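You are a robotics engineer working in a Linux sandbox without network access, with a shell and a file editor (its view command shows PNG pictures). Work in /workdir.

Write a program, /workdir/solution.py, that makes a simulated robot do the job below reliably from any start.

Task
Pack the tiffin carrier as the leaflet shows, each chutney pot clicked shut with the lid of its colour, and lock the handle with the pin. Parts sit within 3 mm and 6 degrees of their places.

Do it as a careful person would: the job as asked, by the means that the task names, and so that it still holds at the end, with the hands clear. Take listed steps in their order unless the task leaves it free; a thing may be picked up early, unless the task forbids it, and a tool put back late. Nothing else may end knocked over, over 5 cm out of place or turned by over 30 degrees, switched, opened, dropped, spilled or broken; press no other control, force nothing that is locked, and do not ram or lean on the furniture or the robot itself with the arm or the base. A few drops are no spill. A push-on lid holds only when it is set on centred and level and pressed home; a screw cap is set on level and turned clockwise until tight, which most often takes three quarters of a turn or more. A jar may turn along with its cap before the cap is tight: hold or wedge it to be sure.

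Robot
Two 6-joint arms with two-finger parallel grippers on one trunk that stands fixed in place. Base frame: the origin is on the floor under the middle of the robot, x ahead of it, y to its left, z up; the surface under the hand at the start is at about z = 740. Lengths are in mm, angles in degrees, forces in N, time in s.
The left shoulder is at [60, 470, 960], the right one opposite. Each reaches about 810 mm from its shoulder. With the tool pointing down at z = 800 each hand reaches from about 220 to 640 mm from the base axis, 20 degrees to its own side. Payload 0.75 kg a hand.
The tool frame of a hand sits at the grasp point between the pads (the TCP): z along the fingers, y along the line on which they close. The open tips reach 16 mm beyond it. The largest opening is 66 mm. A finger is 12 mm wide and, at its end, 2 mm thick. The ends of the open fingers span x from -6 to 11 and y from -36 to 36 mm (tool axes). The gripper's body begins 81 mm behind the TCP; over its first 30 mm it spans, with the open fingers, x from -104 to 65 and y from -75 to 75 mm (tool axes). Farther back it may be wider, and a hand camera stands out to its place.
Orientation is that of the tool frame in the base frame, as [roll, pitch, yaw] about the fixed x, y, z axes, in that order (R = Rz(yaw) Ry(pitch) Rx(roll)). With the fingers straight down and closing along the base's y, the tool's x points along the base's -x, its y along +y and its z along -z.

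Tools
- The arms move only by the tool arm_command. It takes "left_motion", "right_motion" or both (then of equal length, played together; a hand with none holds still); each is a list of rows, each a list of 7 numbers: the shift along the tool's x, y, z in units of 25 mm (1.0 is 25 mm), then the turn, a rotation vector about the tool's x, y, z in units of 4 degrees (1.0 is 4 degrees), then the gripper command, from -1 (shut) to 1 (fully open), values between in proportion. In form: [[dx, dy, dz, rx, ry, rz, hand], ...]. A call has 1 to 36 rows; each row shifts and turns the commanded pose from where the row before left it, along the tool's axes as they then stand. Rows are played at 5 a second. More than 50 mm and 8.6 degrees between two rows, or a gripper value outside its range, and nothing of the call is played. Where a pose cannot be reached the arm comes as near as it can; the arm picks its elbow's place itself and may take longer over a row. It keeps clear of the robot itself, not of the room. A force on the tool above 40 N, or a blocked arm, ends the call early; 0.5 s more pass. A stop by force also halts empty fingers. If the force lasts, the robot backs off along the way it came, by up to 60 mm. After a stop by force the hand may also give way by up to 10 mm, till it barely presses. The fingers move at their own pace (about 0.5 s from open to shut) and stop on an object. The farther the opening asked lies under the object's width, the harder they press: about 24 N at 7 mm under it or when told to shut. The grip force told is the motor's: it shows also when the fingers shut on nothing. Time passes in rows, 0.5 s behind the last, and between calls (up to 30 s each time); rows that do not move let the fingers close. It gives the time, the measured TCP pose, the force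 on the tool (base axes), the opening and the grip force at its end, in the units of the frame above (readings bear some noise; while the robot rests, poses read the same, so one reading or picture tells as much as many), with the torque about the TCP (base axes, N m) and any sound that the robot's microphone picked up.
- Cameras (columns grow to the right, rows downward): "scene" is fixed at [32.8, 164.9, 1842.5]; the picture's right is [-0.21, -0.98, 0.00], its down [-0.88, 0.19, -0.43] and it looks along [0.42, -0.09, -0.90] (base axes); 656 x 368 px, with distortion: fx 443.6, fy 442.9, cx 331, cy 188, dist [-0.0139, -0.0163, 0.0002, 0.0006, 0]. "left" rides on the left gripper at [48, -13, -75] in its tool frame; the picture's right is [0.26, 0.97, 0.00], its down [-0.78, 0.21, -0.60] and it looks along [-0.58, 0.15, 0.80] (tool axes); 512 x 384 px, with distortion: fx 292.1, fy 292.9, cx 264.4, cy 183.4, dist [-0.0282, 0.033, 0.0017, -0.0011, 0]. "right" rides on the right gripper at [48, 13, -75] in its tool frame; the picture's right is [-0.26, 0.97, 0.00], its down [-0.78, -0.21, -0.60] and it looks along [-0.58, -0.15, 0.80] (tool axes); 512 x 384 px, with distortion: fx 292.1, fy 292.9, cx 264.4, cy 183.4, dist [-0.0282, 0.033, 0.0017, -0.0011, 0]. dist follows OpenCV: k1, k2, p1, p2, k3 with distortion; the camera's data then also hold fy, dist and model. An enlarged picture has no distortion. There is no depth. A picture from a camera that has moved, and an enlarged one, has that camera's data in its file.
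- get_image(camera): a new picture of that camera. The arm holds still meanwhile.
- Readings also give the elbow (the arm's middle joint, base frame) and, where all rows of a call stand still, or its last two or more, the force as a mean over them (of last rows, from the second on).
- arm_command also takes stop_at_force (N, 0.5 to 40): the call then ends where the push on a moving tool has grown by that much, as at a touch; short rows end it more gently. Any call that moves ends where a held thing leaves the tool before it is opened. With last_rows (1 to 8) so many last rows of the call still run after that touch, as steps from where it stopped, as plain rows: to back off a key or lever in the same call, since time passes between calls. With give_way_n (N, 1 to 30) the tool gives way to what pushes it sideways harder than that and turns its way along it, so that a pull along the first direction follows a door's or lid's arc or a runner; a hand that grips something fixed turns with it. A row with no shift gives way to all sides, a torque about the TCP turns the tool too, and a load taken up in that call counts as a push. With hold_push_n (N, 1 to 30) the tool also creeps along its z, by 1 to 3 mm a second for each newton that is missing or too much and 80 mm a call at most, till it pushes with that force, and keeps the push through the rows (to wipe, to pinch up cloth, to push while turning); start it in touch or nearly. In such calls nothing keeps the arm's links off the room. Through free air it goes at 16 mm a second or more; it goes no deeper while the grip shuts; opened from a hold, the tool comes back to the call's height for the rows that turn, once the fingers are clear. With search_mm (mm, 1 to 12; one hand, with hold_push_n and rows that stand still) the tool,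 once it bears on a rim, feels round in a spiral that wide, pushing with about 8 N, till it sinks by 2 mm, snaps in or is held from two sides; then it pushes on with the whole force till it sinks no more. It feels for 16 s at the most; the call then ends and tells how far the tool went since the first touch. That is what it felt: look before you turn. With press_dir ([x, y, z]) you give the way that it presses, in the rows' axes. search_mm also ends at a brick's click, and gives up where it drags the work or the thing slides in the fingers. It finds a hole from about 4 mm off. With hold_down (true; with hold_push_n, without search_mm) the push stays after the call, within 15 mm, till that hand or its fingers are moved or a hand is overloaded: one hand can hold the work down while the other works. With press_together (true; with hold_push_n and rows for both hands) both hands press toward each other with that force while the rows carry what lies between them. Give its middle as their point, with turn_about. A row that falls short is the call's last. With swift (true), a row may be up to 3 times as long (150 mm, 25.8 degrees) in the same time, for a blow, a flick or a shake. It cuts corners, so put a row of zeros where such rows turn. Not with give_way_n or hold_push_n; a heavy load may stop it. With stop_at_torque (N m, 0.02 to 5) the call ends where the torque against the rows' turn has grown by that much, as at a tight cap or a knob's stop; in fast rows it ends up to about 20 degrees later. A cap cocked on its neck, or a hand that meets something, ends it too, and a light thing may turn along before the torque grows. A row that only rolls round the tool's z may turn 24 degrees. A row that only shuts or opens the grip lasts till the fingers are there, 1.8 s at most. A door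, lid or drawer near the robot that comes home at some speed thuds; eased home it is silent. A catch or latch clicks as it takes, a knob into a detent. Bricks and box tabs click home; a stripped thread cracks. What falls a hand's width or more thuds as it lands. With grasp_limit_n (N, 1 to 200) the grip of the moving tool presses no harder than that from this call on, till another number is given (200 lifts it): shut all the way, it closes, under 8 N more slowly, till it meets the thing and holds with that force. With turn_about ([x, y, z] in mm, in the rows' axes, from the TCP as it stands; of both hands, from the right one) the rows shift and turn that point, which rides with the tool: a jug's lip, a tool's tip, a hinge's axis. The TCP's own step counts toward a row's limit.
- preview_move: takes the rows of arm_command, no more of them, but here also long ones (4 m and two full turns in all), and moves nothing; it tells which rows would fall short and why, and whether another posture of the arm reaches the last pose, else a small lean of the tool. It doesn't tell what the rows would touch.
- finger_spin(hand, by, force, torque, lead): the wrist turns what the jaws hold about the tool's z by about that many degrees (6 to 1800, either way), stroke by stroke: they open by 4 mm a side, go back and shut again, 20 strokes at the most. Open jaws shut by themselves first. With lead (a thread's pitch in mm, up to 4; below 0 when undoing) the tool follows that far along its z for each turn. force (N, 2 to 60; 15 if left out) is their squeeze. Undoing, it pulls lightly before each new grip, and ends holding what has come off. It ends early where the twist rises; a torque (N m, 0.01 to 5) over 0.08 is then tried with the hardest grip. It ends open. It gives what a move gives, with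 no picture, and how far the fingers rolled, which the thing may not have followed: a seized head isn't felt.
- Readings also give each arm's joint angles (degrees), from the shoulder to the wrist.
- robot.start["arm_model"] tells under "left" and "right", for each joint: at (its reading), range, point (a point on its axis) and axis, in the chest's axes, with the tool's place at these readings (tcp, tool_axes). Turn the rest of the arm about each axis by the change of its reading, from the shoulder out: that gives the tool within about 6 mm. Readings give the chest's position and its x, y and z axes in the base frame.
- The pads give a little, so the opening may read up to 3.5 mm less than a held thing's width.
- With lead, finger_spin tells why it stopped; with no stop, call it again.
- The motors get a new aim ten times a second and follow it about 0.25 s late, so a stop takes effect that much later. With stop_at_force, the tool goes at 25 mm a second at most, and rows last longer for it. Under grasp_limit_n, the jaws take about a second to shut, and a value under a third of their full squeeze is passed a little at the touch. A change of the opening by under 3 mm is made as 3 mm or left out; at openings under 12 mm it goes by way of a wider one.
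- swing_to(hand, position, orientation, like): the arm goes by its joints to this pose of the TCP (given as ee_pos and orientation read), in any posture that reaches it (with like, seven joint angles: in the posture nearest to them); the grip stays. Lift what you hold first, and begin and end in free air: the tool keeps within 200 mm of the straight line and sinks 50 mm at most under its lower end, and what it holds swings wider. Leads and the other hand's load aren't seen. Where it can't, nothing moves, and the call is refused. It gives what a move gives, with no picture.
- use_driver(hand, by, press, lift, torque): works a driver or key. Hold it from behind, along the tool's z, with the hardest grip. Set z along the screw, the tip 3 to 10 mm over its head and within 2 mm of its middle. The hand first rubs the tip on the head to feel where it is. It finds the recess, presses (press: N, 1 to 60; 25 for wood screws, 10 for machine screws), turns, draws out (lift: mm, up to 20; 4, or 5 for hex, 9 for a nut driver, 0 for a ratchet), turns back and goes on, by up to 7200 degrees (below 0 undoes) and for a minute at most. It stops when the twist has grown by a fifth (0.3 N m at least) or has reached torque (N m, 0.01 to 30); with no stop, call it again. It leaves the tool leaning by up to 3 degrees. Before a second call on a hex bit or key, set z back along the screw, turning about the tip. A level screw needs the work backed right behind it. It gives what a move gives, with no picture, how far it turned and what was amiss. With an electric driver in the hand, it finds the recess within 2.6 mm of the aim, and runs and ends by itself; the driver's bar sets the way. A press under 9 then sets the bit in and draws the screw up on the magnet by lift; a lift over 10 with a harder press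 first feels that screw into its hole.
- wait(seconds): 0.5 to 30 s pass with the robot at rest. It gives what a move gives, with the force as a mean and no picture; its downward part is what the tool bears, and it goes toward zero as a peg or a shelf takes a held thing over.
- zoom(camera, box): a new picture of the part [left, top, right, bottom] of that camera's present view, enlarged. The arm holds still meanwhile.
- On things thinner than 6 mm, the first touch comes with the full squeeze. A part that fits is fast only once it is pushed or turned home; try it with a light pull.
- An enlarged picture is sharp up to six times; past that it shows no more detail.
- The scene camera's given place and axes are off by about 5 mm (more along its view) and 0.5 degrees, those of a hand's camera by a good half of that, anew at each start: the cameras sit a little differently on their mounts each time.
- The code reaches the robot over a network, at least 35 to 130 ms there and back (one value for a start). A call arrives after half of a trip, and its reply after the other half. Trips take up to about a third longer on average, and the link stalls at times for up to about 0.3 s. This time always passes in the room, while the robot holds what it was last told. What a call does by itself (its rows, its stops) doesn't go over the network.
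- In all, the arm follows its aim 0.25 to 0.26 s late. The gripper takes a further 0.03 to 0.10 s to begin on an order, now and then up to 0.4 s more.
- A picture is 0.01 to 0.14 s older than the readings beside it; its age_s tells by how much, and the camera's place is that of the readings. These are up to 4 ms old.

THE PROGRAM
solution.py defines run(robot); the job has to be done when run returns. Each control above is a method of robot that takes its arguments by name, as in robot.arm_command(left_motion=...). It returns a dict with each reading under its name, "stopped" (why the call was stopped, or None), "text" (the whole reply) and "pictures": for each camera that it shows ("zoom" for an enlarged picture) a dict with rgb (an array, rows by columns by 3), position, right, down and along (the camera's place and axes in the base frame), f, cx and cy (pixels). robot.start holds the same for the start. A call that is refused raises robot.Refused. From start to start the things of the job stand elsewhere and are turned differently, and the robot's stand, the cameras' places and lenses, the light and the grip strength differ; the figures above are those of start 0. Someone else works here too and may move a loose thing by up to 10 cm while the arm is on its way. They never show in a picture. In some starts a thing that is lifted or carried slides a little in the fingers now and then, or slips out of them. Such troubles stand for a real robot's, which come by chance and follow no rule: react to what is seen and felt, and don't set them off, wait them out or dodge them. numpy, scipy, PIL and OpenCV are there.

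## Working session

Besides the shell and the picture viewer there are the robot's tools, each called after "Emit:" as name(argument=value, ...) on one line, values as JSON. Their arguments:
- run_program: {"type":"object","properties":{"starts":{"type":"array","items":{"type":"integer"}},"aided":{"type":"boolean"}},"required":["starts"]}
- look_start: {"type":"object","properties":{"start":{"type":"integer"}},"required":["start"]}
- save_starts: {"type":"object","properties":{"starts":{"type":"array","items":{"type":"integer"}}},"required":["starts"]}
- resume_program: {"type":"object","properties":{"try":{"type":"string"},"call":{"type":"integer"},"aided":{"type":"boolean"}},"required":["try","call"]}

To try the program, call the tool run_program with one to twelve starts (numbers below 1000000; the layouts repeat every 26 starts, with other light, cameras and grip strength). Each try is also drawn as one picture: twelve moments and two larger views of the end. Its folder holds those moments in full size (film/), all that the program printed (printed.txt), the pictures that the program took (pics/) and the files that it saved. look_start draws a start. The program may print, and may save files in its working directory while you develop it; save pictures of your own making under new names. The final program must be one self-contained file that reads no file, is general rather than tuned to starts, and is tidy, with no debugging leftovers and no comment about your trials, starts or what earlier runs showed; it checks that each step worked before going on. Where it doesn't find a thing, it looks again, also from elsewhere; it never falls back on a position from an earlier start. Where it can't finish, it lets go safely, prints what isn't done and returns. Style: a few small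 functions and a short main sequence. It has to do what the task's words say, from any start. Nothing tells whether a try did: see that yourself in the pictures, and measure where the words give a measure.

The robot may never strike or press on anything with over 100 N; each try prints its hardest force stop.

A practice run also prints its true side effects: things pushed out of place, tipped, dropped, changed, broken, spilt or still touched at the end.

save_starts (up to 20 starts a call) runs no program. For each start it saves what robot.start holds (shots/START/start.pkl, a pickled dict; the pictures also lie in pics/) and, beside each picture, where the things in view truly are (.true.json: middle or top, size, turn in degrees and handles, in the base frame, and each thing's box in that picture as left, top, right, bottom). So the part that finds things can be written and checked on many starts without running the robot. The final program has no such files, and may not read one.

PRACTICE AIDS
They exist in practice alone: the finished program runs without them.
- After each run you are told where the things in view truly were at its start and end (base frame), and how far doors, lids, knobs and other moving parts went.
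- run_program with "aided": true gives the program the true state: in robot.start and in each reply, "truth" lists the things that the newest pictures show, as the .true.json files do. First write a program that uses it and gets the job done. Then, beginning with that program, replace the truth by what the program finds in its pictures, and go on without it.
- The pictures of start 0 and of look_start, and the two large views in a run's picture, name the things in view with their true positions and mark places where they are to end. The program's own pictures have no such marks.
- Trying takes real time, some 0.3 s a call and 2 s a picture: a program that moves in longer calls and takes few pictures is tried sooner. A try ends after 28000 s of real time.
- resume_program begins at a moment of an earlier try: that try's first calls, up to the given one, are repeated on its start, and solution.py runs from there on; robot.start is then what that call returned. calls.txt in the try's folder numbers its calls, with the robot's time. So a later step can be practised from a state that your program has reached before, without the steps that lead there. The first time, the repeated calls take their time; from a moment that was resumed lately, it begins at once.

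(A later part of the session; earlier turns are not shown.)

View /workdir/tmp/a.png

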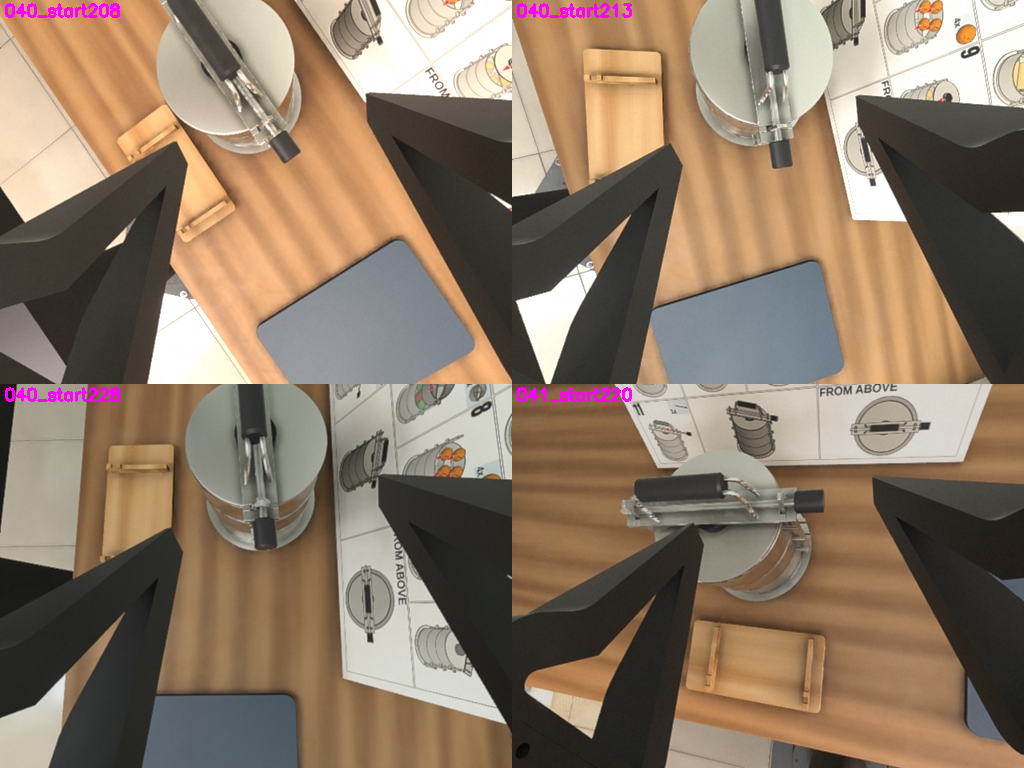

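```bash
cd /workdir && ls && cmp solution.py bak/final_e.py && wc -l src/*.py && cat src/j_job.py
```

```text
__pycache__
bak
dev
pics
runs
shots
solution.py
src
start0
tmp
   108 src/a_geo.py
   188 src/b_arm.py
   119 src/c_view.py
   147 src/d_shapes.py
   156 src/e_fit.py
   173 src/f_world.py
   346 src/g_plan.py
   263 src/h_look.py
   322 src/i_hand.py
   198 src/j_job.py
  2020 total


# ---------------------------------------------------------------- the job

def leaflet(world):
    """The leaflet's steps in their order: which kind of part goes where."""
    carrier, ribbed, wells, quartered = world.things[:4]
    yield TINS[0], Target(shift(Z * SEAT), carrier)
    for y in (LANE, -LANE, 0):
        yield ROLL, Target(shift([0, y, TIN_FLOOR + ROLL.rest]), ribbed, carrier)
    yield TINS[1], Target(shift(Z * PITCH), ribbed, carrier)
    for colour, x in (("green", -WELL), ("green", WELL), ("red", 0)):
        yield POTS[colour], Target(shift([x, 0, TIN_FLOOR]), wells)
    for colour in ("green", "red"):
        for pot in world.of(POTS[colour]):
            yield CAPS[colour], Target(shift(Z * CAP_HEIGHT), pot)
    yield TINS[2], Target(shift(Z * PITCH), wells, carrier)
    for x, y in itertools.product((-QUARTER, QUARTER), repeat=2):
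        yield LADDOO, Target(shift([x, y, TIN_FLOOR + LADDOO.rest]), quartered, carrier)
    yield LID, Target(shift(Z * PITCH), quartered, carrier)
    yield HANDLE, Target(shift(Z * HANDLE_HEIGHT), carrier)
    yield PIN, Target(shift(Z * HOLE_HEIGHT), carrier)


def misfit(thing, target, across=None, turned=4.5):
    """How far a thing is from its place: 1 is as far as is let pass."""
    shape, worst = thing.shape, 0.0
    across = across or (np.array([2.2, 5.0]) if shape is PIN else 2.4 if shape.small or shape is HANDLE else 1.9)
    tilted = np.inf if shape in (ROLL, LADDOO, PIN) else 1.5 if shape in (LID, *TINS) else 4.5
    for off in (inv(pose) @ thing.pose for pose in target.poses()):
        tilt, yaw = np.degrees(np.arccos(np.clip([off[2, 2], abs(off[0, 0])], -1, 1)))
        worst = max(worst, np.hypot(*off[:2, 3] / across), off[2, 3] / 3.5, tilt / tilted, yaw / turned * bool(shape.period))
    return worst


def seated(world, thing, target):
    """Whether a part is in its place, a pot's lid with a click; each correction widens what is let pass."""
    if thing.shape in CAPS.values():
        return world.packer.snapped and misfit(thing, target) < 2
    return misfit(thing, target) < 1 + 0.12 * thing.corrections


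def inspect(world, arm, thing, target):
    """Measures how a part sits in the carrier; raises Trouble if it is not about in its place."""
    shape, carrier = thing.shape, world.carrier
    view = look_at(world, arm, carry(target.pose(), 0.7 * PIN_HEAD if shape is PIN else shape.middle), 240)
    if thing is not world.top():
        sight_stack(world, view, 3.0)
    views, look, yaw = [into_tin(world, view) if shape.small else view], against_steel(shape), 3 * bool(shape.period)
    fitted = lambda T: fit(views, look, T, [4, 4, 3, 3, 3, yaw], reach=7.0)
    pose, share = fitted(target.pose())
    if shape is PIN and share < 0.58:
        pose, share = max((fitted(target.pose() @ shift(-X * out)) for out in range(0, 65, 8)), key=lambda pair: pair[1])
    if not convincing(shape, share):
        raise Trouble(f"the {thing.name} is not to be seen in its place")
    if pose[2, 2] > np.cos(np.radians(1.5 if shape is LID else 8 if shape in TINS else 4)):
        pose = fit(views, look, upright(pose[:3, 3], yaw_of(pose)), [3, 3, 2, 0, 0, yaw], reach=4.0)[0]
    thing.pose = pose
    if thing is world.top() and abs((pose - target.pose())[2, 3]) < 8:
        thing.pose = upright([*pose[:2, 3], target.pose()[2, 3]], yaw_of(pose))
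        offset, tilt = sight_seat(world, arm, thing)
        if offset is not None:
            world.move_stack(carrier, shift((pose - carrier.pose)[:3, 3] * [1, 1, 0] - offset) @ carrier.pose)
        sight_posts(world, view, POSTS, [0.2, 0.2, 0, 0, 0, 0.7], box([0], [0], range(-4, 5, 2)))
        thing.pose = pose if shape is LID else pose @ turn(tilt)


def drag(world, thing):
    """Draws a roll or a pot's lid that no grip reaches some way over the table, and finds it again."""
    if thing.shape not in (ROLL, *CAPS.values()) or inside(world, thing.pose):
        raise Trouble(f"no grip reaches the {thing.name}")
    arm, pull = plan_drag(world, thing)
    park(world, world.other(arm))
    coax(world, arm, thing, pull)
    thing.pose = shift(pull) @ thing.pose
    find_again(world, thing)


def bring(world, plan, thing, target):
    """Carries a thing as planned: into its place if a target is given, else to a spot on the table."""
    arm = plan.arm
    take(world, plan, thing)
    if target:
        (insert_pin if thing.shape is PIN else put)(world, arm, target)
        thing.pose = target.pose()
    elif plan.target[2, 2] < 0:
        tip_over(world, arm, plan.target)
        find_again(world, thing)
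    else:
        lay_down(world, arm, plan.target)
        thing.pose = upright([*thing.pose[:2, 3], TABLE + thing.shape.rest], yaw_of(thing.pose))
        arm.set_jaws(WIDEST)
        sight(world, arm.look(), thing)


def move(world, thing, target):
    """Makes the next move of a thing: into its place, or to where it can be taken better. Gives the arm to look with."""
    thing.corrections += inside(world, thing.pose)
    shape, goal = thing.shape, target.pose()
    slight = misfit(thing, target, 9, 3 if shape is PIN else 10) < 1 and shape not in (*POTS.values(), *CAPS.values())
    aside = (thing.pose - goal)[:3, 3] * [1, 1, 0]
    if slight and shape is ROLL:
        coax(world, world.packer, thing, -aside - 1.5 * unit(aside))
        return world.packer
    if slight:
        thing.pose = shift(aside) @ goal
        plan = best_plan(world, thing, goal, "slide")
    else:
        plan = plan_for(world, thing, on_edge(world, thing), "turn") if thing.upturned else plan_for(world, thing, goal, "pack")
    if plan.grip is None:
        drag(world, thing)
        return plan.arm
    park(world, world.other(plan.arm))
    if shape is PIN:
        sight_closed(world, plan.arm)
    (slide if slight else bring)(world, plan, thing, target if plan.target is goal else None)
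    return plan.arm


def finish(world, arm, thing, target):
    """Checks a part that lies in the carrier, and clicks it shut if it is a pot's lid."""
    inspect(world, arm, thing, target)
    if thing.shape in CAPS.values() and not arm.snapped and misfit(thing, target) < 2:
        click_shut(world, arm, thing)
        inspect(world, arm, thing, target)
    if seated(world, thing, target):
        thing.pose, thing.packed = upright([*thing.pose[:2, 3], target.pose()[2, 3]], yaw_of(thing.pose)), True


def empty_hand(world, arm):
    """Draws the hand out, and lays what it holds back where it came from, or else where that is easiest."""
    for attempt in range(5):
        try:
            if arm.load and not arm.holding():
                arm.load.pose, arm.load = arm.tool() @ arm.hold, None
            withdraw(arm)
            if arm.load:
                arm.hold = inv(arm.plan.grip.pose) if attempt else arm.hold
                spots = [*free_spots(world, arm.load, arm, attempt), arm.plan.source] if attempt > 1 else [arm.load.home]
                spot = min(spots, key=lambda pose: Plan(world, arm, arm.load, pose, pose, [arm.plan.grip]).risk)
                lay_down(world, arm, spot, look=not attempt)
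            return
        except MISHAPS as why:
            print(why)


def next_part(world, shape):
    """The loose part of this kind to go on with: one that is in the carrier, else the easiest to get."""
    return min((thing for thing in world.of(shape) if not thing.packed), key=lambda thing: (
        np.inf if thing.pose is None else -1 if inside(world, thing.pose)
        else 300 * thing.troubles + np.linalg.norm(thing.pose[:3, 3] - world.packer.shoulder)))


def pack(world, shape, target):
    """Brings one part of this kind into its place; after trouble it looks again and tries anew."""
    world.packer.snapped, lost = False, None
    for _ in range(20):
        arm, thing = world.packer, lost or next_part(world, shape)
        try:
            if lost or thing.pose is None:
                find_again(world, thing)
                if shape.small or not inside(world, thing.pose):
                    find_carrier(world)
                lost, thing = None, next_part(world, shape)
            if thing.pose is None:
                raise Trouble(f"the {thing.name} is not in sight")
            if not seated(world, thing, target):
                arm = move(world, thing, target)
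            if inside(world, thing.pose):
                park(world, world.other(arm))
                finish(world, arm, thing, target)
            if thing.packed:
                return
        except MISHAPS as why:
            print(why)
            lost, thing.troubles = thing, thing.troubles + 1
            for arm in world.arms:
                empty_hand(world, arm)
            if thing.troubles > 7 or any(arm.load for arm in world.arms):
                break
    raise Trouble(f"the {shape.name} could not be packed")


def run(robot):
    world = World(robot)
    try:
        survey(world)
        for shape, target in leaflet(world):
            pack(world, shape, target)
    except MISHAPS as why:
        print(f"Stopped: {why}. Not packed:", ", ".join(thing.name for thing in world.things if not thing.packed))
    else:
        print("The carrier is packed and its handle is locked.")
    for arm in world.arms:
        try:
            park(world, arm)
        except Trouble as why:
            print(why)
```

```bash
cd /workdir && cat src/i_hand.py
```

```text
# ---------------------------------------------------------------- taking and setting down

class Target:
    """Where a part is to go: a pose in the frame of the thing that is to bear it, or else on the table.

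    A part that has play on its bearer is also kept true to the carrier, and aimed halfway between the two.
    """

    def __init__(self, place, base=None, carrier=None):
        self.place, self.base, self.carrier = place, base, carrier

    def poses(self):
        frames = [upright([*thing.pose[:2, 3], self.base.pose[2, 3]], yaw_of(thing.pose)) for thing in (self.base, self.carrier) if thing]
        return [T @ self.place for T in frames or [np.eye(4)]]

    def pose(self):
        return blend(self.poses()[0], self.poses()[-1], 0.5)


def creep(shape):
    """How far a part comes to rest beside where the packing hand lets it go."""
    return np.array([-0.5, 0.6, 0]) * (shape in (LID, *TINS))


def approach(world, arm, way):
    """Takes the hand to the outer end of a way that it is to go in by."""
    route(world, arm, arm.toward(way[-1]))
    arm.resync()
    arm.settle(way[-1], 3.0, 6.0)
    arm.way = way


def withdraw(arm):
    """Draws the hand out from wherever it is on its way in."""
    way, arm.way, arm.wish = arm.way, [], arm.q.copy()
    gone = lambda T: np.linalg.norm((T - way[0])[:3, 3])
    rest = [T for T in way if gone(T) > gone(arm.tool()) + 3]
    for stops, mm in ((rest[:1], 4.0), (rest[1:], 10.0)):
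        if stops:
            arm.line(*stops, mm=mm, dither=0)


def grasp(world, plan, thing):
    """Closes the hand on the thing as planned, looking at it twice on the way."""
    arm, grip, thing.pose = plan.arm, plan.grip, plan.source
    along = lambda offsets: [shift(offset) @ thing.pose @ grip.pose for offset in offsets]
    deep = hemmed(world, thing.shape, thing.pose)
    offsets = plan.way if deep else way_in(thing.pose, grip)
    look = lambda: sight_stack(world, arm.look(), 2.0) if deep else sight(world, arm.look(), thing)
    arm.jaws = WIDEST
    approach(world, arm, along(offsets))
    look()
    arm.jaws = max(grip.width + (4 if deep else 9), 11)
    arm.line(*along(offsets)[-2:0:-1])
    arm.settle(along(offsets)[1], 1.2, 4.0)
    look()
    arm.way = along(offsets)
    arm.line(arm.way[0], mm=5.0)
    for _ in range(3):
        if 1.5 < abs(arm.miss()[2]) < 7:
            arm.line(shift(Z * arm.miss()[2] / 2) @ arm.way[0])
            arm.wish = arm.toward(arm.way[0])
    if np.linalg.norm(arm.miss()) > 7:
        raise Trouble(f"something is in the way at the {thing.name}")
    arm.set_jaws(0, grip.force)
    thing.home = thing.home if inside(world, thing.pose) and thing.home is not None else thing.pose
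    arm.load, arm.plan, arm.hold, arm.way = thing, plan, inv(arm.tool()) @ thing.pose, along(plan.way)


def take(world, plan, thing):
    """Lifts the thing as planned and measures how it sits in the fingers."""
    fresh = thing.shape.small or not inside(world, thing.pose)
    grasp(world, plan, thing)
    withdraw(plan.arm)
    sight_load(plan.arm, plan.arm.look(), fresh)


def slide(world, plan, thing, target):
    """Takes a part that lies a little beside its place, and slides it there without lifting it out."""
    arm, pull = plan.arm, (target.pose() - thing.pose)[:3, 3]
    grasp(world, plan, thing)
    if thing.shape is PIN:
        return leave_pin(arm, shift(pull) @ thing.pose)
    arm.hold[1, 3] = inv(plan.grip.pose)[1, 3]
    try:
        if arm.holding():
            arm.settle(shift((target.pose() - arm.tool() @ arm.hold)[:3, 3] * [1, 1, 0] + Z - creep(thing.shape)) @ arm.tool(), 0.5, 3.0)
    finally:
        release(arm)


class Placing:
    """The way by which the load in this hand goes to a target, kept up to date by looking."""

    def __init__(self, world, arm, target):
        self.world, self.arm, self.target, thing = world, arm, target, arm.load
        self.grip = copy.copy(arm.plan.grip)
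        self.grip.pose, self.grip.drop = inv(arm.hold), self.grip.drop if target.base else min(self.grip.drop, 1)
        near = around(world.obstacles(thing), target.pose()[:3, 3], 350)
        _, pose, self.offsets = rate(world, arm, thing, self.grip, target.pose(), near, False, 4.0, -2.0)
        if pose is None:
            raise Trouble(f"the {thing.name} cannot be set down as it is held")
        self.variant = inv(target.pose()) @ pose
        approach(world, arm, [self.tool(offset) for offset in self.offsets])

    def tool(self, offset=0 * Z):
        return shift(offset + Z * self.grip.drop) @ self.target.pose() @ self.variant @ inv(self.arm.hold)

    def align(self):
        """Looks at the load, and at the carrier and the pot where they are to bear it."""
        view, base = self.arm.look(), self.target.base
        sight_load(self.arm, view)
        if base:
            sight_stack(self.world, past_load(view), 1.5)
        if base and base.shape in POTS.values():
            pose, share = fit([into_tin(self.world, past_load(view))], base.shape, base.pose, [0.7, 0.7, 0.3, 0, 0, 0], reach=2.0)
            base.pose = pose if convincing(base.shape, share) else base.pose
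        self.arm.way = [self.tool(offset) for offset in self.offsets]

    def spare_fingers(self):
        """Raises the height from which the load is let go till the fingers, as they hold it, clear the tin."""
        near = around(self.world.obstacles(self.arm.load), self.target.pose()[:3, 3], 250)
        while self.grip.drop < 15 and room(self.arm, self.tool(), self.grip.width + 4, near) < 3:
            self.grip.drop += 1
        self.arm.way = [self.tool(offset) for offset in self.offsets]


def lower(arm, T, brink, play, along):
    """Lowers the load from its brink to the tool pose T; where it bears too early, it tries beside that."""
    across = np.cross(Z, along)
    for tries, aside in enumerate((0 * along, 1.5 * along, -1.5 * along, 1.5 * across, -1.5 * across, 3 * along, -3 * along)):
        arm.settle(shift(aside + Z * brink) @ T)
        for height in [brink - 15, 12, 0] if brink > 30 else [brink - 15, 0] if brink > 15 else [0]:
            stops = [shift(aside + Z * height) @ T]
            if not height:
                stops.append(arm.tool(arm.pressing(arm.toward(stops[0]), 2.5)))
            arm.line(*stops, mm=6.0)
            if (arm.tool() - T)[2, 3] > (height + 6 if height else play + 0.4 * tries):
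                break
        else:
            return
        brink = brink if height else min(brink, (arm.tool() - T)[2, 3] + 8)
    raise Trouble(f"the {arm.load.name} does not go down into its place")


def release(arm, fall=0.0, play=4.0):
    """Lets go of the load and draws the hand back."""
    arm.set_jaws(max(arm.plan.grip.width + play, 12))
    arm.load.pose, arm.load = shift(-Z * fall) @ arm.tool() @ arm.hold, None
    arm.way = [shift((arm.tool() - arm.way[0])[:3, 3] * [1, 1, 0]) @ T for T in arm.way]
    withdraw(arm)


def lay_down(world, arm, pose, look=True):
    """Lays the load down at this pose outside the carrier. Fingers that lie flat under it are drawn out level."""
    placing = Placing(world, arm, Target(pose))
    if look:
        placing.align()
    arm.line(*arm.way[-2:0:-1], placing.tool(), mm=5.0)
    ahead = placing.tool()[:3, 2]
    flat = abs(placing.tool()[2, 1]) > 0.6
    back = -45 * unit(ahead * [1, 1, 0]) if flat else -25 * ahead
    arm.way = [placing.tool(offset) for offset in (0 * Z, back, back + 20 * Z)]
    release(arm, placing.grip.drop, 28 if flat else 4)


def draw_carrier(world, arm, pull):
    """Draws the carrier over the table by the tin that has just been set into it, and eases the arm again."""
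    flat = lambda T: upright(T[:3, 3] * [1, 1, 0], yaw_of(T))
    before, goal = flat(arm.tool() @ arm.hold), shift(pull) @ arm.tool(arm.wish)
    arm.line(goal, mm=3.0)
    arm.line(shift(0.7 * arm.miss(arm.hold[:3, 3]) * [1, 1, 0]) @ goal, mm=3.0)
    arm.line(arm.tool(), mm=3.0)
    world.move_stack(world.carrier, flat(arm.tool() @ arm.hold) @ inv(before) @ world.carrier.pose)


def put(world, arm, target):
    """Sets the load into the carrier, lets go and draws back."""
    shape, placing = arm.load.shape, Placing(world, arm, target)
    tips = world.carrier.pose[2, 3] + POST_TOP - target.pose()[2, 3]
    brink = tips - 30 if shape in TINS else tips + 7 if shape is HANDLE else 13
    placing.align()
    arm.line(*(placing.tool(offset) for offset in placing.offsets[::-1] if offset[2] > max(brink, 24) + 5),
             placing.tool(Z * max(brink, 24)))
    placing.align()
    if placing.grip.drop:
        placing.spare_fingers()
        arm.line(placing.tool(Z * 6), mm=5.0)
        arm.settle(placing.tool(), 0.8, 2.5)
    else:
        play = 8 if shape in CAPS.values() else 0.6 if shape is LID else 4.5
        lower(arm, placing.tool(-creep(shape)), brink, play, world.carrier.pose[:3, 0])
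    if shape is TINS[0] and np.linalg.norm(pull := nearer(world, arm)) >= 10:
        draw_carrier(world, arm, pull)
    release(arm, placing.grip.drop)


def tip_over(world, arm, pose):
    """Stands an upturned lid on its edge at this pose, and draws it on so that it tips over in the fingers."""
    placing, hollow = Placing(world, arm, Target(pose)), unit(pose[:3, 2] * [1, 1, 0])
    placing.align()
    arm.settle(placing.tool(12 * Z - 14 * hollow), 2.0, 1.0)
    arm.line(placing.tool(-14 * hollow), mm=2.0)
    arm.line(placing.tool(-2 * Z - 7 * hollow), placing.tool(-5 * Z), mm=1.0)
    release(arm, play=12.0)


def fingertips_over(world, arm, thing, pull=0 * Z):
    """Brings the closed fingers in over a part; gives the tool pose at which their tips touch it."""
    if (way := plan_touch(world, arm, thing, pull)[1]) is None:
        raise Trouble(f"the fingers do not reach the {thing.name}")
    arm.set_jaws(0, 10)
    approach(world, arm, way)
    arm.line(*way[-2:0:-1])
    return way[0]


def click_shut(world, arm, cap):
    """Presses a lid home on its pot with the closed fingers, as gently as will do."""
    T = fingertips_over(world, arm, cap)
    for newtons in (14, 22, 29, 35):
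        arm.settle(shift(Z * 12) @ T)
        arm.line(T, mm=4.0)
        arm.press(newtons)
        if arm.snapped:
            return withdraw(arm)
    raise Trouble(f"the {cap.name} does not click shut")


def coax(world, arm, thing, pull):
    """Draws a roll or a pot's lid along, with the fingertips laid lightly on it."""
    T, down = fingertips_over(world, arm, thing, pull), Z * (2.7 if thing.shape is ROLL else 6)
    arm.settle(shift(Z * 7) @ T, 1.0, 1.0)
    arm.line(shift(-down) @ T, mm=2.0)
    arm.line(shift(pull - down) @ T, mm=0.7)
    arm.line(shift(pull + Z * 8) @ T, mm=2.0)
    withdraw(arm)


NUDGES = [Z, 3.5 * Z, 2.5 * Y + 2 * Z, -2.5 * Y + 2 * Z, -1.5 * Z]


def feed(arm, poses, mm=1.5, within=3.3):
    """Feeds the pin on through these tool poses; tells whether its tip went freely."""
    for T in poses:
        arm.line(T, mm=mm)
        if np.linalg.norm(arm.miss(carry(arm.hold, TIP.middle))[:2]) > within:
            return False
    return True


def caught(arm):
    """Tells by a light upward pull whether the uprights hold the pin."""
    T = arm.tool()
    arm.line(shift(Z * 14) @ T, mm=4.0)
    held = arm.miss(carry(arm.hold, PIN_HEAD))[2] > 8
    arm.line(T, mm=4.0)
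    return held


def thread_pin(world, arm, target, second):
    """Feeds the pin through both uprights in short steps; tells whether it went home.

    Where its tip bears on an upright, the pin is drawn back a little and aimed beside that, at the first one only once.
    Between the uprights the hand gives way sideways, so that the pin does not lever the carrier round.
    """
    def aim(out, near, far=NUDGES[0]):
        swing = turn(np.degrees(np.cross(X, far - NUDGES[0]) / (2 * POST)))
        return target.pose() @ shift(near - POST * X) @ swing @ shift((POST - out) * X) @ placing.variant @ inv(arm.hold)

    sight_tip(world, arm)
    placing, tip = Placing(world, arm, target), carry(arm.hold, TIP.middle)
    for near in (NUDGES[0], second):
        arm.settle(aim(168, 0 * Z), 1.5, 1.5, tip)
        view = past_load(arm.look(carry(world.carrier.pose, [-POST, 0, HOLE_HEIGHT]), 50))
        sight_posts(world, view, HOLES, [0.7, 1.2, 1, 0, 0, 0.8], box(range(-6, 7, 2), [-2.5, 0, 2.5], range(-4, 5, 2)))
        arm.way = [aim(out, near) for out in (0, 25, 80, 170)]
        arm.settle(aim(164, near), 0.7, 0.7, tip)
        if feed(arm, [aim(out, near) for out in (154, 149, 145, 140, 133)]):
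            break
        arm.line(aim(164, near), mm=3.0, dither=0)
    else:
        return False
    for out in range(117, 20, -16):
        if not feed(arm, [aim(out, near)], 4.0, 4.0):
            return False
        aside = arm.miss() @ target.pose()[:3, 1]
        near = near - Y * aside * (abs(aside) > 0.8)
    for far in NUDGES:
        arm.way = [aim(out, near, far) for out in (0, 25, 80, 170)]
        arm.line(aim(21, near, far))
        if feed(arm, [aim(out, near, far) for out in (15, 11, 7)]):
            return feed(arm, [aim(2, near, far)], within=6.0) and caught(arm)
        arm.line(aim(21, near, far), mm=3.0, dither=0)
    return False


def leave_pin(arm, goal):
    """Slides the pin along its axis till it is at the goal, and lets go of it."""
    try:
        for _ in range(4):
            short = (PIN_HEAD - carry(inv(goal) @ arm.tool() @ arm.hold, PIN_HEAD))[0]
            if abs(short) > 0.6:
                arm.line(shift(0.8 * short * goal[:3, 0]) @ arm.tool(arm.wish), mm=1.5)
    finally:
        arm.way = [arm.tool() @ shift(-Z * back) for back in (0, 20, 50)]
        release(arm, play=9.0)


def insert_pin(world, arm, target):
    """Pushes the pin home. Where it does not get through, it is drawn out and the other hand looks at the carrier."""
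    for second in NUDGES[1:] * 2:
        if thread_pin(world, arm, target, second):
            return leave_pin(arm, target.pose())
        print("the pin missed a hole")
        withdraw(arm)
        park(world, arm)
        sight_closed(world, world.other(arm))
        park(world, world.other(arm))
    raise Trouble("the pin does not find the holes")
```

```bash
cd /workdir && cat src/h_look.py src/d_shapes.py
```

```text
# ---------------------------------------------------------------- looking

def tour(world, arm):
    """Pictures of the table from all round, taken by this arm; each tour goes a little otherwise."""
    views, swerve = [], next(world.swerves) * np.array([1, 0, 0, 0, 0, 2])
    for q in SURVEY:
        arm.travel(arm.mirrored(q + swerve))
        views.append(arm.look())
    arm.travel(arm.mirrored(PARK))
    balance_colours(arm, views)
    return views


def survey(world):
    """Calibrates the arms, finds the kit and maps the rest."""
    for arm in world.arms:
        arm.resync()
    world.helper.travel(world.helper.mirrored(PARK))
    for _ in range(3):
        views = tour(world, world.packer) + tour(world, world.helper)
        pairs = match_features(views)
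        calibrate(world.arms, views, lambda _: epipolar_misses(views, pairs), [24, 16, 12, 8, 6, 4, 3, 2, 1.5, 1, .7, .5, .5])
        identify(world, views)
        if world.carrier.pose is not None:
            refine(world, views, pairs)
            identify(world, views)
            return map_clutter(world, views)
    raise Trouble("the carrier is not in sight")


def park(world, arm):
    if abs(arm.wish - arm.mirrored(PARK)).max() > 1:
        route(world, arm, arm.mirrored(PARK))


def look_at(world, arm, point, distance, slant=Z, radius=np.inf):
    """A view of this point and of what lies within this radius of it."""
    if (q := vantage(world, arm, point, distance, slant)) is None:
        raise Trouble(f"the {arm.name} hand finds no place to look from")
    route(world, arm, q)
    if not arm.load:
        arm.set_jaws(WIDEST)
    return arm.look(point, radius)


def past_load(view):
    """The view with what the hand holds marked as hiding the rest."""
    arm, past = view.arm, copy.copy(view)
    shape = arm.load.shape.rough
    past.cover(carry(arm.tool(view.q) @ arm.hold, shape.hull if shape is TIN else shape.corners), 2.0)
    return past


def into_tin(world, view):
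    """The view of what is inside the uppermost tin."""
    return view.through(carry(world.top().pose, disc(RIM - 3, RIM_HEIGHT)))


def against_steel(shape):
    """The shape as it is seen when it lies in the carrier, where the pin is known by its head."""
    return {LID: LID, PIN: LOCKING}.get(shape) or shape.plain()


def far_apart(A, B, mm, degrees):
    return np.linalg.norm((A - B)[:3, 3]) > mm or np.linalg.norm(twist(inv(A) @ B)) > degrees


def despite_glare(view, shape, T, share):
    """The support of a small part's pose, with its bare edges making up for colour that glare washes out."""
    bare = Shape(shape.name, [(points, "any") for points, _ in shape.pieces], slack=shape.slack)
    return max(share, support([view], bare, T) - 0.3) if shape.small and share > 0.3 else share


def sight(world, view, thing):
    """Corrects where a thing that lies free is by this view; raises Trouble if it is not about where it was."""
    shape = against_steel(thing.shape) if inside(world, thing.pose) else thing.shape
    level = upright(thing.pose[:3, 3], yaw_of(thing.pose))
    pose, share = fit([view], shape, thing.pose, np.minimum(shape.freedom, [6, 6, 1.5, 0, 2, 5]), level, reach=6.0)
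    if not convincing(shape, despite_glare(view, shape, pose, share)) or far_apart(thing.pose, pose, 9, 10):
        raise Trouble(f"the {thing.name} is not where it was")
    thing.pose = pose


def sight_stack(world, view, doubt):
    """Corrects where the carrier stands, within about this doubt; raises Trouble if the view shows it gone.

    Once the handle is on, that tells the turn and the place across it, since the lid may shift under it.
    """
    top, shape = world.top(), world.outside()
    fitted = lambda look: fit([view], look, top.pose, [doubt, doubt, 1, 0, 0, doubt / 2 * bool(shape.period)], reach=2 * doubt + 1)
    pose, share = fitted(shape)
    in_sight = len(edge_marks(view, shape, top.pose, 1.0)) > 25 and unit(view.eye - top.pose[:3, 3])[2] > 0.6
    if convincing(shape, share):
        world.move_stack(top, pose)
    elif in_sight and max(share, fitted(shape.rough)[1]) < 0.2:
        raise Trouble("the carrier is not where it was")
    if world.handle.packed:
        pose, handle = top.pose, HANDLE.plain().mapped(inv(world.carrier.pose) @ world.handle.pose)
        sight_posts(world, view, handle, [0, 2, 0.3, 0, 0, 1.5], box([-3, 0, 3], [0], range(-8, 9, 2)))
        top.pose = pose


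def sight_posts(world, view, shape, sigma, starts):
    """Corrects where the carrier stands by its uprights or its handle, seeking from these rows of its own y, z and yaw."""
    fits = [fit([view], shape, world.carrier.pose @ upright([0, y, z], yaw), sigma, reach=2.2) for y, z, yaw in starts]
    moved = lambda T: np.linalg.norm(carry(T - world.carrier.pose, shape.corners), axis=1).mean()
    pose, share = max(fits, key=lambda pair: pair[1] - 0.015 * moved(pair[0]))
    if share > 0.5:
        world.move_stack(world.carrier, pose)


def sight_seat(world, arm, thing):
    """Looks from the side at the uppermost tin or lid. Gives its offset from the carrier's base, and its tilt."""
    carrier, shape = world.carrier.pose, thing.shape
    side, yaw = carrier[:3, 1] * np.sign(carrier[:3, 1] @ (arm.shoulder - carrier[:3, 3])), 2 * bool(shape.period)
    view = look_at(world, arm, carrier[:3, 3] + Z * 95, 330, Z + 0.8 * side, 130)
    level = thing.pose
    for reach in (6.0, 3.0):
        level = fit([view], KNOB if shape is LID else shape, level, [3, 3, 0.5, 0, 0, yaw], reach=reach)[0]
    tilted = fit([view], shape, level, [3, 3, 2, 3, 3, yaw], reach=3.0)[0]
    beneath = upright([*level[:2, 3], carrier[2, 3]], yaw_of(carrier))
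    view.cover(carry(beneath, can(60, 10, (level - beneath)[2, 3] + shape.pieces[0][0][0, 2])), 1.0)
    base, share = fit([view], BASE_ASLANT, beneath, [4, 4, 0.3, 0, 0, 0], reach=7.0)
    return (level - base)[:3, 3] * [1, 1, 0] if share > 0.6 else None, twist(inv(level) @ tilted) * [1, 1, 0]


def sight_closed(world, arm):
    """Corrects from above where the closed carrier stands and how it is turned."""
    sight_stack(world, look_at(world, arm, carry(world.handle.pose, HANDLE.middle), 240), 6.0)


def sight_load(arm, view, fresh=False):
    """Corrects how the load sits in the fingers by this view; raises Trouble if it is gone or far askew.

    Unless the grip is fresh, what was measured before stands till a view clearly shows something else.
    """
    tool, thing, shape = arm.tool(view.q), arm.load, arm.load.shape
    if not arm.holding():
        raise Trouble(f"the {thing.name} is not in the hand")
    looks = [shape if fresh else shape.plain()]
    if shape in (ROLL, LADDOO):
        squashed = shape.mapped(inv(arm.hold) @ np.diag([1, np.clip(arm.opening / arm.plan.grip.width, 0.7, 1), 1, 1]) @ arm.hold)
        looks = [squashed, squashed.plain()]
    pads, kept = tool @ shift([2, 0, 14]), tool @ arm.hold
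    fitted = lambda slid: [fit([view], look, nudge(kept, slid, pads), [2, 1, 2, 3, 6, 2], pads, reach=6.0) for look in looks]
    options = fitted(np.zeros(6)) + [(kept, support([view], look, kept) + (0 if fresh else 0.1)) for look in looks]
    if not convincing(shape, max(share for _, share in options) - 0.2):
        for x, z, pitch in itertools.product((-6, 0, 6), (-12, -6, 0, 6), (-20, -10, 0, 10, 20)):
            options += [(T, share - 0.15) for T, share in fitted(np.array([x, 0, z, 0, pitch, 0])) if convincing(shape, share - 0.15)]
    T, share = max(options, key=lambda pair: pair[1])
    if not convincing(shape, despite_glare(view, looks[0], T, share) + 0.12):
        raise Trouble(f"the {thing.name} sits badly in the hand")
    thing.pose, arm.hold = T, inv(tool) @ T


def sight_tip(world, arm):
    """Measures where the far end of the held pin is, against changing stretches of table, till two findings agree."""
    tips = [carry(arm.hold, TIP.middle)]
    for point in itertools.islice(free_points(world, arm.load, arm), 0, 48, 6):
        if (q := vantage(world, arm, point, 380, X + 0.5 * Z, unit(tips[0] - arm.lens()[:3, 3]))) is None:
            continue
        route(world, arm, q)
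        pads, view = arm.tool() @ shift([2, 0, 14]), arm.look()
        swung = [nudge(arm.tool() @ arm.hold, pitch * np.eye(6)[4], pads) for pitch in np.arange(-26, 26, 0.5)]
        steel = likeness(view.sample(view.project(np.array([carry(T, TIP.middle) for T in swung])))[0], "steel")
        ends = np.correlate(steel, np.repeat([-1, 1], 6) / 6)
        T = max(zip(ends, swung[7:]), key=lambda pair: pair[0] + 2 * support([view], PIN, pair[1]))[1]
        T = fit([view], PIN, T, [2, 1, 2, 1, 1, 1], pads, reach=4.0)[0]
        close = arm.look(carry(T, TIP.middle), 45)
        close.clear.fill(1)
        T, share = fit([close], TIP, T, [0, 0, 0, 0, 0.5, 0.5], pads, reach=2.5)
        if share > 0.35:
            tips.append(carry(inv(arm.tool()) @ T, TIP.middle))
            if np.linalg.norm(tips[:-1] - tips[-1], axis=1).min() < 4:
                arm.hold = inv(arm.tool()) @ T
                return
    raise Trouble("the pin's tip is not to be seen")


def look_round(world, point, radius=np.inf):
    """Views of what lies round this point, from above and from two sides, by the arm that is nearer to it."""
    arm, other = sorted(world.arms, key=lambda arm: np.linalg.norm(arm.shoulder - point))
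    park(world, other)
    inward = unit((arm.shoulder - point) * [1, 1, 0])
    return [look_at(world, arm, point, 300, Z + 0.2 * inward + side * np.cross(Z, inward), radius) for side in (0.35, 0, -0.35)]


def look_all_over(world):
    views = []
    for arm in world.arms:
        park(world, arm)
    for arm in world.arms:
        arm.set_jaws(WIDEST)
        views += tour(world, arm)
    return views


def find_carrier(world):
    """Looks for the carrier where it was, and then all over the table."""
    top, whole = world.top(), world.outside()
    shape = BASE if top is world.carrier else whole
    loose = [thing.pose[:3, 3] for thing in world.things if thing.pose is not None and not inside(world, thing.pose)]
    for look in (lambda: look_round(world, carry(top.pose, shape.middle)), lambda: look_all_over(world)):
        views = look()
        pose, share = fit(views_of(views, shape, top.pose), whole, top.pose, [5, 5, 1, 0, 0, 4 * bool(whole.period)])
        if convincing(shape, share) and not far_apart(top.pose, pose, 4, 3):
            return world.move_stack(top, pose)
        for T in [pose] if convincing(shape, share) else candidates(views, shape, 1, loose, z=top.pose[2, 3]):
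            if not shape.period:
                T = upright(T[:3, 3], yaw_of(turn_to_posts(views, upright([*T[:2, 3], TABLE])) @ inv(world.carrier.pose) @ top.pose))
            return world.move_stack(top, min(T, T @ turn(Z * 180), key=lambda P: np.linalg.norm(twist(inv(top.pose) @ P))))
    raise Trouble("the carrier is not in sight")


def find_in_carrier(world, thing, views, last):
    """The pose of a thing that lies in or on the carrier, if these views show it there."""
    shape, top = against_steel(thing.shape), world.top()
    views = [into_tin(world, view) for view in views] if shape.small else views
    settled = lambda T: fit(views, shape, T, [3, 3, 4, 6, 6, 6], reach=5.0)
    others = [carry(one.pose, one.shape.middle) for one in world.things[7:] if one.packed and one.pose[2, 3] > top.pose[2, 3]]
    options = [settled(last)] if inside(world, last) else []
    floor = TIN_FLOOR + shape.rest if shape.small else SEAT if top is world.carrier else PITCH
    for height in () if thing.shape in (HANDLE, PIN) else (floor, floor + 12, floor + 24):
        area = top.pose[:2, 3] - 50, top.pose[:2, 3] + 50
        options += [settled(T) for T in candidates(views, shape, 1, others * shape.small, area, top.pose[2, 3] + height)]
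    fresh = [(T, share) for T, share in options if convincing(shape, share - 0.1) and T[2, 3] > top.pose[2, 3] + 1
             and all(np.linalg.norm(carry(T, shape.middle) - other) > 10 for other in others)
             and not (shape.small and np.linalg.norm(carry(inv(top.pose) @ T, shape.corners)[:, :2], axis=1).max() > RIM + 2)]
    return max(fresh, key=lambda pair: pair[1])[0] if fresh else None


def upturned(views, cap):
    """Whether a pot's lid shows its hollow side, which is dark just inside the rim."""
    contrasts = []
    for view in views:
        T, share = fit([view], cap.shape, cap.pose, [3, 3, 3, 1, 1, 0], reach=5.0)
        (rim, clear), (within, _) = (view.sample(view.project(carry(T, disc(radius, 9.5)))) for radius in (17.2, 14.8))
        contrasts += list(np.log((rim.max(1) + 4) / (within.max(1) + 4))[clear]) * int(convincing(cap.shape, share))
    return np.median(contrasts or 0) > 0.06


def find_again(world, thing):
    """Looks for a loose thing about where it was last, in the carrier, and then all over the table."""
    def search(views):
        if thing.shape in FALLEN:
            thing.pose = find_fallen(views, thing.shape)
        else:
            identify(world, views)

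    last, thing.pose = thing.pose, None
    if last is not None and not inside(world, last, 110):
        search(look_round(world, np.r_[last[:2, 3], TABLE]))
    if thing.pose is None:
        views = look_round(world, carry(world.top().pose, TIN.middle))
        thing.pose = find_in_carrier(world, thing, views, last)
        if thing.pose is None:
            search(views)
    if thing.pose is None:
        search(look_all_over(world))
    if thing.pose is not None and thing.shape in CAPS.values():
        thing.upturned = upturned(look_round(world, carry(thing.pose, thing.shape.middle), 45), thing)

# ---------------------------------------------------------------- the parts' shapes

def disc(radius, z, n=72, x=0.0):
    a = np.arange(n) * 2 * np.pi / n
    return np.column_stack([x + radius * np.cos(a), radius * np.sin(a), np.full(n, float(z))])


def can(radius, z0, z1, n=48):
    return np.vstack([disc(radius, z0, n), disc(radius, z1, n)])


def rod(radius, x0, x1, z=0.0, n=32):
    return can(radius, x0, x1, n)[:, [2, 0, 1]] + Z * z


def box(xs, ys, zs):
    return np.array(list(itertools.product(xs, ys, zs)), float)


def ball(radius, n=400):
    z, a = np.linspace(-1, 1, n), np.arange(n) * np.pi * (3 - 5 ** 0.5)
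    return radius * np.column_stack([np.sqrt(1 - z * z) * np.cos(a), np.sqrt(1 - z * z) * np.sin(a), z])


def span(low, high, step=4.0):
    return np.linspace(low, high, int((high - low) / step) + 2)


def beads(radius, *points):
    """Spheres as rows of x, y, z and radius; bodies to keep clear of are made of them."""
    points = np.vstack(points)
    return np.column_stack([points, np.full(len(points), float(radius))])


def carry_beads(T, body):
    return np.column_stack([carry(T, body[:, :3]), body[:, 3]])


def likeness(colours, cue):
    """From 0 to 1: how much these colours look like a part with this cue, and not like the table."""
    logs = np.log(colours + 4)
    a, b = logs[..., 0] - logs[..., 1], logs[..., 1] - logs[..., 2]
    ramp = lambda v, low, high: np.clip((v - low) / (high - low), 0, 1)
    if cue == "green":
        return ramp(-a, 0.05, 0.3) * ramp(b, -0.02, 0.1)
    if cue == "red":
        return ramp(1.3 * a - b, 0.15, 0.55)
    if cue == "food":
        return ramp(b - 1.3 * a, 0.08, 0.3) * ramp(a, -0.15, -0.05)
    if cue == "warm":
        return ramp(a + b, 0.35, 0.85)
    if cue == "black":
        return ramp(-logs[..., 0], -5.0, -4.3) * ramp(-a - b, -0.6, -0.3)
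    if cue == "vivid":
        return ramp(abs(1.3 * a - b), 0.18, 0.32)
    if cue == "paper":
        return ramp(logs[..., 1], 4.6, 4.9) * ramp(-a - b, -0.6, -0.3)
    return ramp(-a - b, -0.6, -0.15)


PLAIN = {"steel": "any", "food": "warm"}


class Shape:
    """A rigid part as convex pieces, each with the colour cue of its outline ("any": just an edge).

    The first piece's cue and its middle height serve to find the part. body is what a hand must keep clear
    of, rest the height of its origin above the table, period the turn after which it looks the same (0: it
    is round), freedom the sigma of its pose as it lies about, and slack how far its outline may stray.
    """

    def __init__(self, name, pieces, body=(), rest=0.0, period=0, freedom=(8, 8, 5, 0, 0, 0), slack=0.15, rough=None):
        self.name, self.pieces, self.rest, self.period, self.rough = name, pieces, rest, period, rough or self
        self.body, self.freedom, self.slack = np.vstack([np.zeros((0, 4)), *body]), np.array(freedom, float), slack
        self.corners = np.vstack([points for points, _ in pieces])
        self.middle = (self.corners.min(0) + self.corners.max(0)) / 2
        self.hull = np.vstack([self.corners, self.corners[self.corners[:, 2] < 100] * [1, 1, 0]])
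        self.size = float(np.linalg.norm(self.corners - self.middle, axis=1).max())
        self.small, self.cue = self.size < 45, pieces[0][1]

    def mapped(self, M, **traits):
        """The shape as it is after this turn or squash."""
        return Shape(self.name, [(carry(M, points), cue) for points, cue in self.pieces], slack=self.slack, **traits)

    def plain(self):
        """The shape as it is seen against steel: food shows by any warm hue, and steel by its edges alone."""
        pieces = [(points, PLAIN.get(cue, cue)) for points, cue in self.pieces]
        plain = Shape(self.name, pieces, (), self.rest, self.period, self.freedom, self.slack)
        return plain if self.cue in PLAIN else self


RIM, RIM_HEIGHT, TIN_FLOOR, SEAT, PITCH = 61.5, 48.4, 4.0, 6.0, 42.0
LANE, WELL, QUARTER, CAP_HEIGHT, HANDLE_HEIGHT = 31.5, 38.1, 25.0, 20.0, 151.0
POST, POST_TOP, HOLE_HEIGHT, PIN_HEAD = 67.5, 174.3, 159.5, -91 * X
TURNING = (8, 8, 3, 0, 0, 6)

TIN = Shape("tin", [(disc(RIM, RIM_HEIGHT, 96), "steel")]
            + [(box([62 * sx, 75 * sx], [8.5 * sy, 11 * sy], [44]), "steel") for sx in (1, -1) for sy in (1, -1)],
            [beads(1, *(disc(RIM - 1, z, 96) for z in span(12, 47, 8))), beads(3, box([-72, -66, 66, 72], [-9, 9], [37]))],
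            period=180, freedom=TURNING)
RIM_TOP = [(disc(60.85, RIM_HEIGHT, 128), 1.7)] + [
    (box(span(64 * sx, 73 * sx, 2 * sx), [9.75 * sy], [41.1]), 2.4) for sx in (1, -1) for sy in (1, -1)]
ANY_TIN = Shape("tin", RIM_TOP, period=180, freedom=TURNING, rough=TIN)
INSIDES = [
    Shape("ribbed tin", [(box(span(-46, 46, 3), [y], [17.3]), 2.4) for y in (-15.5, 15.5)],
          [beads(1, box(span(-48, 48), [-15.5, 15.5], [16.3]))]),
    Shape("three-well tin", [(disc(18.1, 12.6, 36, x), 1.8) for x in (-WELL, 0, WELL)],
          [beads(1, *(disc(18, 11.6, 24, x) for x in (-WELL, 0, WELL)))]),
    Shape("quartered tin", [(box(span(-55, 55, 3), [0], [26.5]), 2.4), (box([0], span(-55, 55, 3), [26.5]), 2.4)],
          [beads(1, box(span(-58, 58), [0], [18, 25.5]), box([0], span(-58, 58), [18, 25.5]))])]
TINS = [Shape(inside.name, RIM_TOP + inside.pieces, [TIN.body, inside.body], period=180, freedom=TURNING, rough=TIN)
        for inside in INSIDES]

BASE = Shape("base", [(disc(72, 6, 96), "steel")])
BASE_ASLANT = Shape("base", [(disc(72, 8.8, 96), "steel")])
POSTS = Shape("uprights", [(np.vstack([box([s * (POST - 1.25), s * (POST + 1.25)], [-7, 7], [130, 166.3]),
                                       box([s * (POST - 1), s * (POST + 1)], [-2.4, 2.4], [POST_TOP])]), "any") for s in (1, -1)])
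HOLES = Shape("holes", POSTS.pieces + [(rod(4.3, s * POST - 1.25, s * POST - 1.2, HOLE_HEIGHT), "any") for s in (1, -1)])
CARRIER = Shape("carrier", BASE.pieces + POSTS.pieces,
                [beads(5, disc(67, 6, 64)), beads(1.3, box([-POST, POST], [-5.7, 0, 5.7], span(10, POST_TOP - 1)))],
                period=180, freedom=TURNING)
LID = Shape("tiffin lid", [(disc(62, 9, 96), "steel"), (can(17.6, 9.8, 19), "black")],
            [beads(3, *(disc(r, 6, 64) for r in (25, 42, 59)), disc(14.5, 16, 16))], freedom=(8, 8, 3, 0, 0, 0))
COVERED, KNOB = Shape("covered lid", LID.pieces[:1], freedom=LID.freedom), Shape("knob", LID.pieces[1:])
HANDLE = Shape("handle", [(box([-78, 78], [-14, 14], [0, 2.5]), "steel"),
                          (np.vstack([rod(9, -33.5, 33.5, 44), rod(7.5, -35, 35, 44)]), "black")],
               [beads(2, box(span(-76, 76), [-12, 0, 12], [1])), beads(3, box([-46, 46], [-8, 8], span(4, 44))),
                beads(9, box(span(-36, 36), [0], [44]))], period=180, freedom=TURNING)
PIN = Shape("pin", [(rod(3, -78, 77), "steel"), (np.vstack([rod(9, -100.5, -81.5), rod(7.5, -102, -80)]), "black")],
            [beads(3, box(span(-78, 77), [0], [0])), beads(9, box(span(-95, -87), [0], [0]))],
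            rest=9, period=360, freedom=TURNING)
LOCKING = Shape("pin", PIN.plain().pieces[::-1], period=360, freedom=TURNING)
TIP = Shape("tip", [(np.vstack([rod(3, 62, 77), rod(1.6, 79, 80)]), "steel")], slack=0.05)
ON_STAND = {HANDLE: 20.0, PIN: 24.2}
FALLEN = {HANDLE: [shift(Z * z) for z in (0, 10, 20)] + [shift(Z * z) @ turn(X * 90) for z in (13, 23, 33)],
          PIN: [shift(Z * z) for z in (6, 15, 24)]}
STAND = beads(2, box(span(-90, 90, 6), span(-22, 22, 6), [6]), box([-66, -60, -54, 54, 60, 66], span(-22, 22), [20]))

ROLL = Shape("cheela roll", [(rod(12.8, -34.5, 34.5), "food")],
             [beads(13, box(span(-22, 22), [0], [0])), beads(4, rod(9, -31, 31, n=10))],
             rest=12.6, period=180, freedom=(8, 8, 5, 0, 6, 8), slack=0.4)
LADDOO = Shape("laddoo", [(ball(17.0), "food")], [beads(17, np.zeros(3))], rest=16.3, slack=0.4)
POTS = {colour: Shape(colour + " pot", [(can(radius, 0.5, 26.7), colour)], [beads(3, can(13, 3, 24, 20), can(13, 10, 17, 20))])
        for colour, radius in (("green", 15.6), ("red", 16.0))}
CAPS = {colour: Shape(colour + " lid", [(can(18.4, 0, 9.5), colour)], [beads(5, disc(13.4, 5, 16), disc(4, 5, 4))])
        for colour in ("green", "red")}
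```

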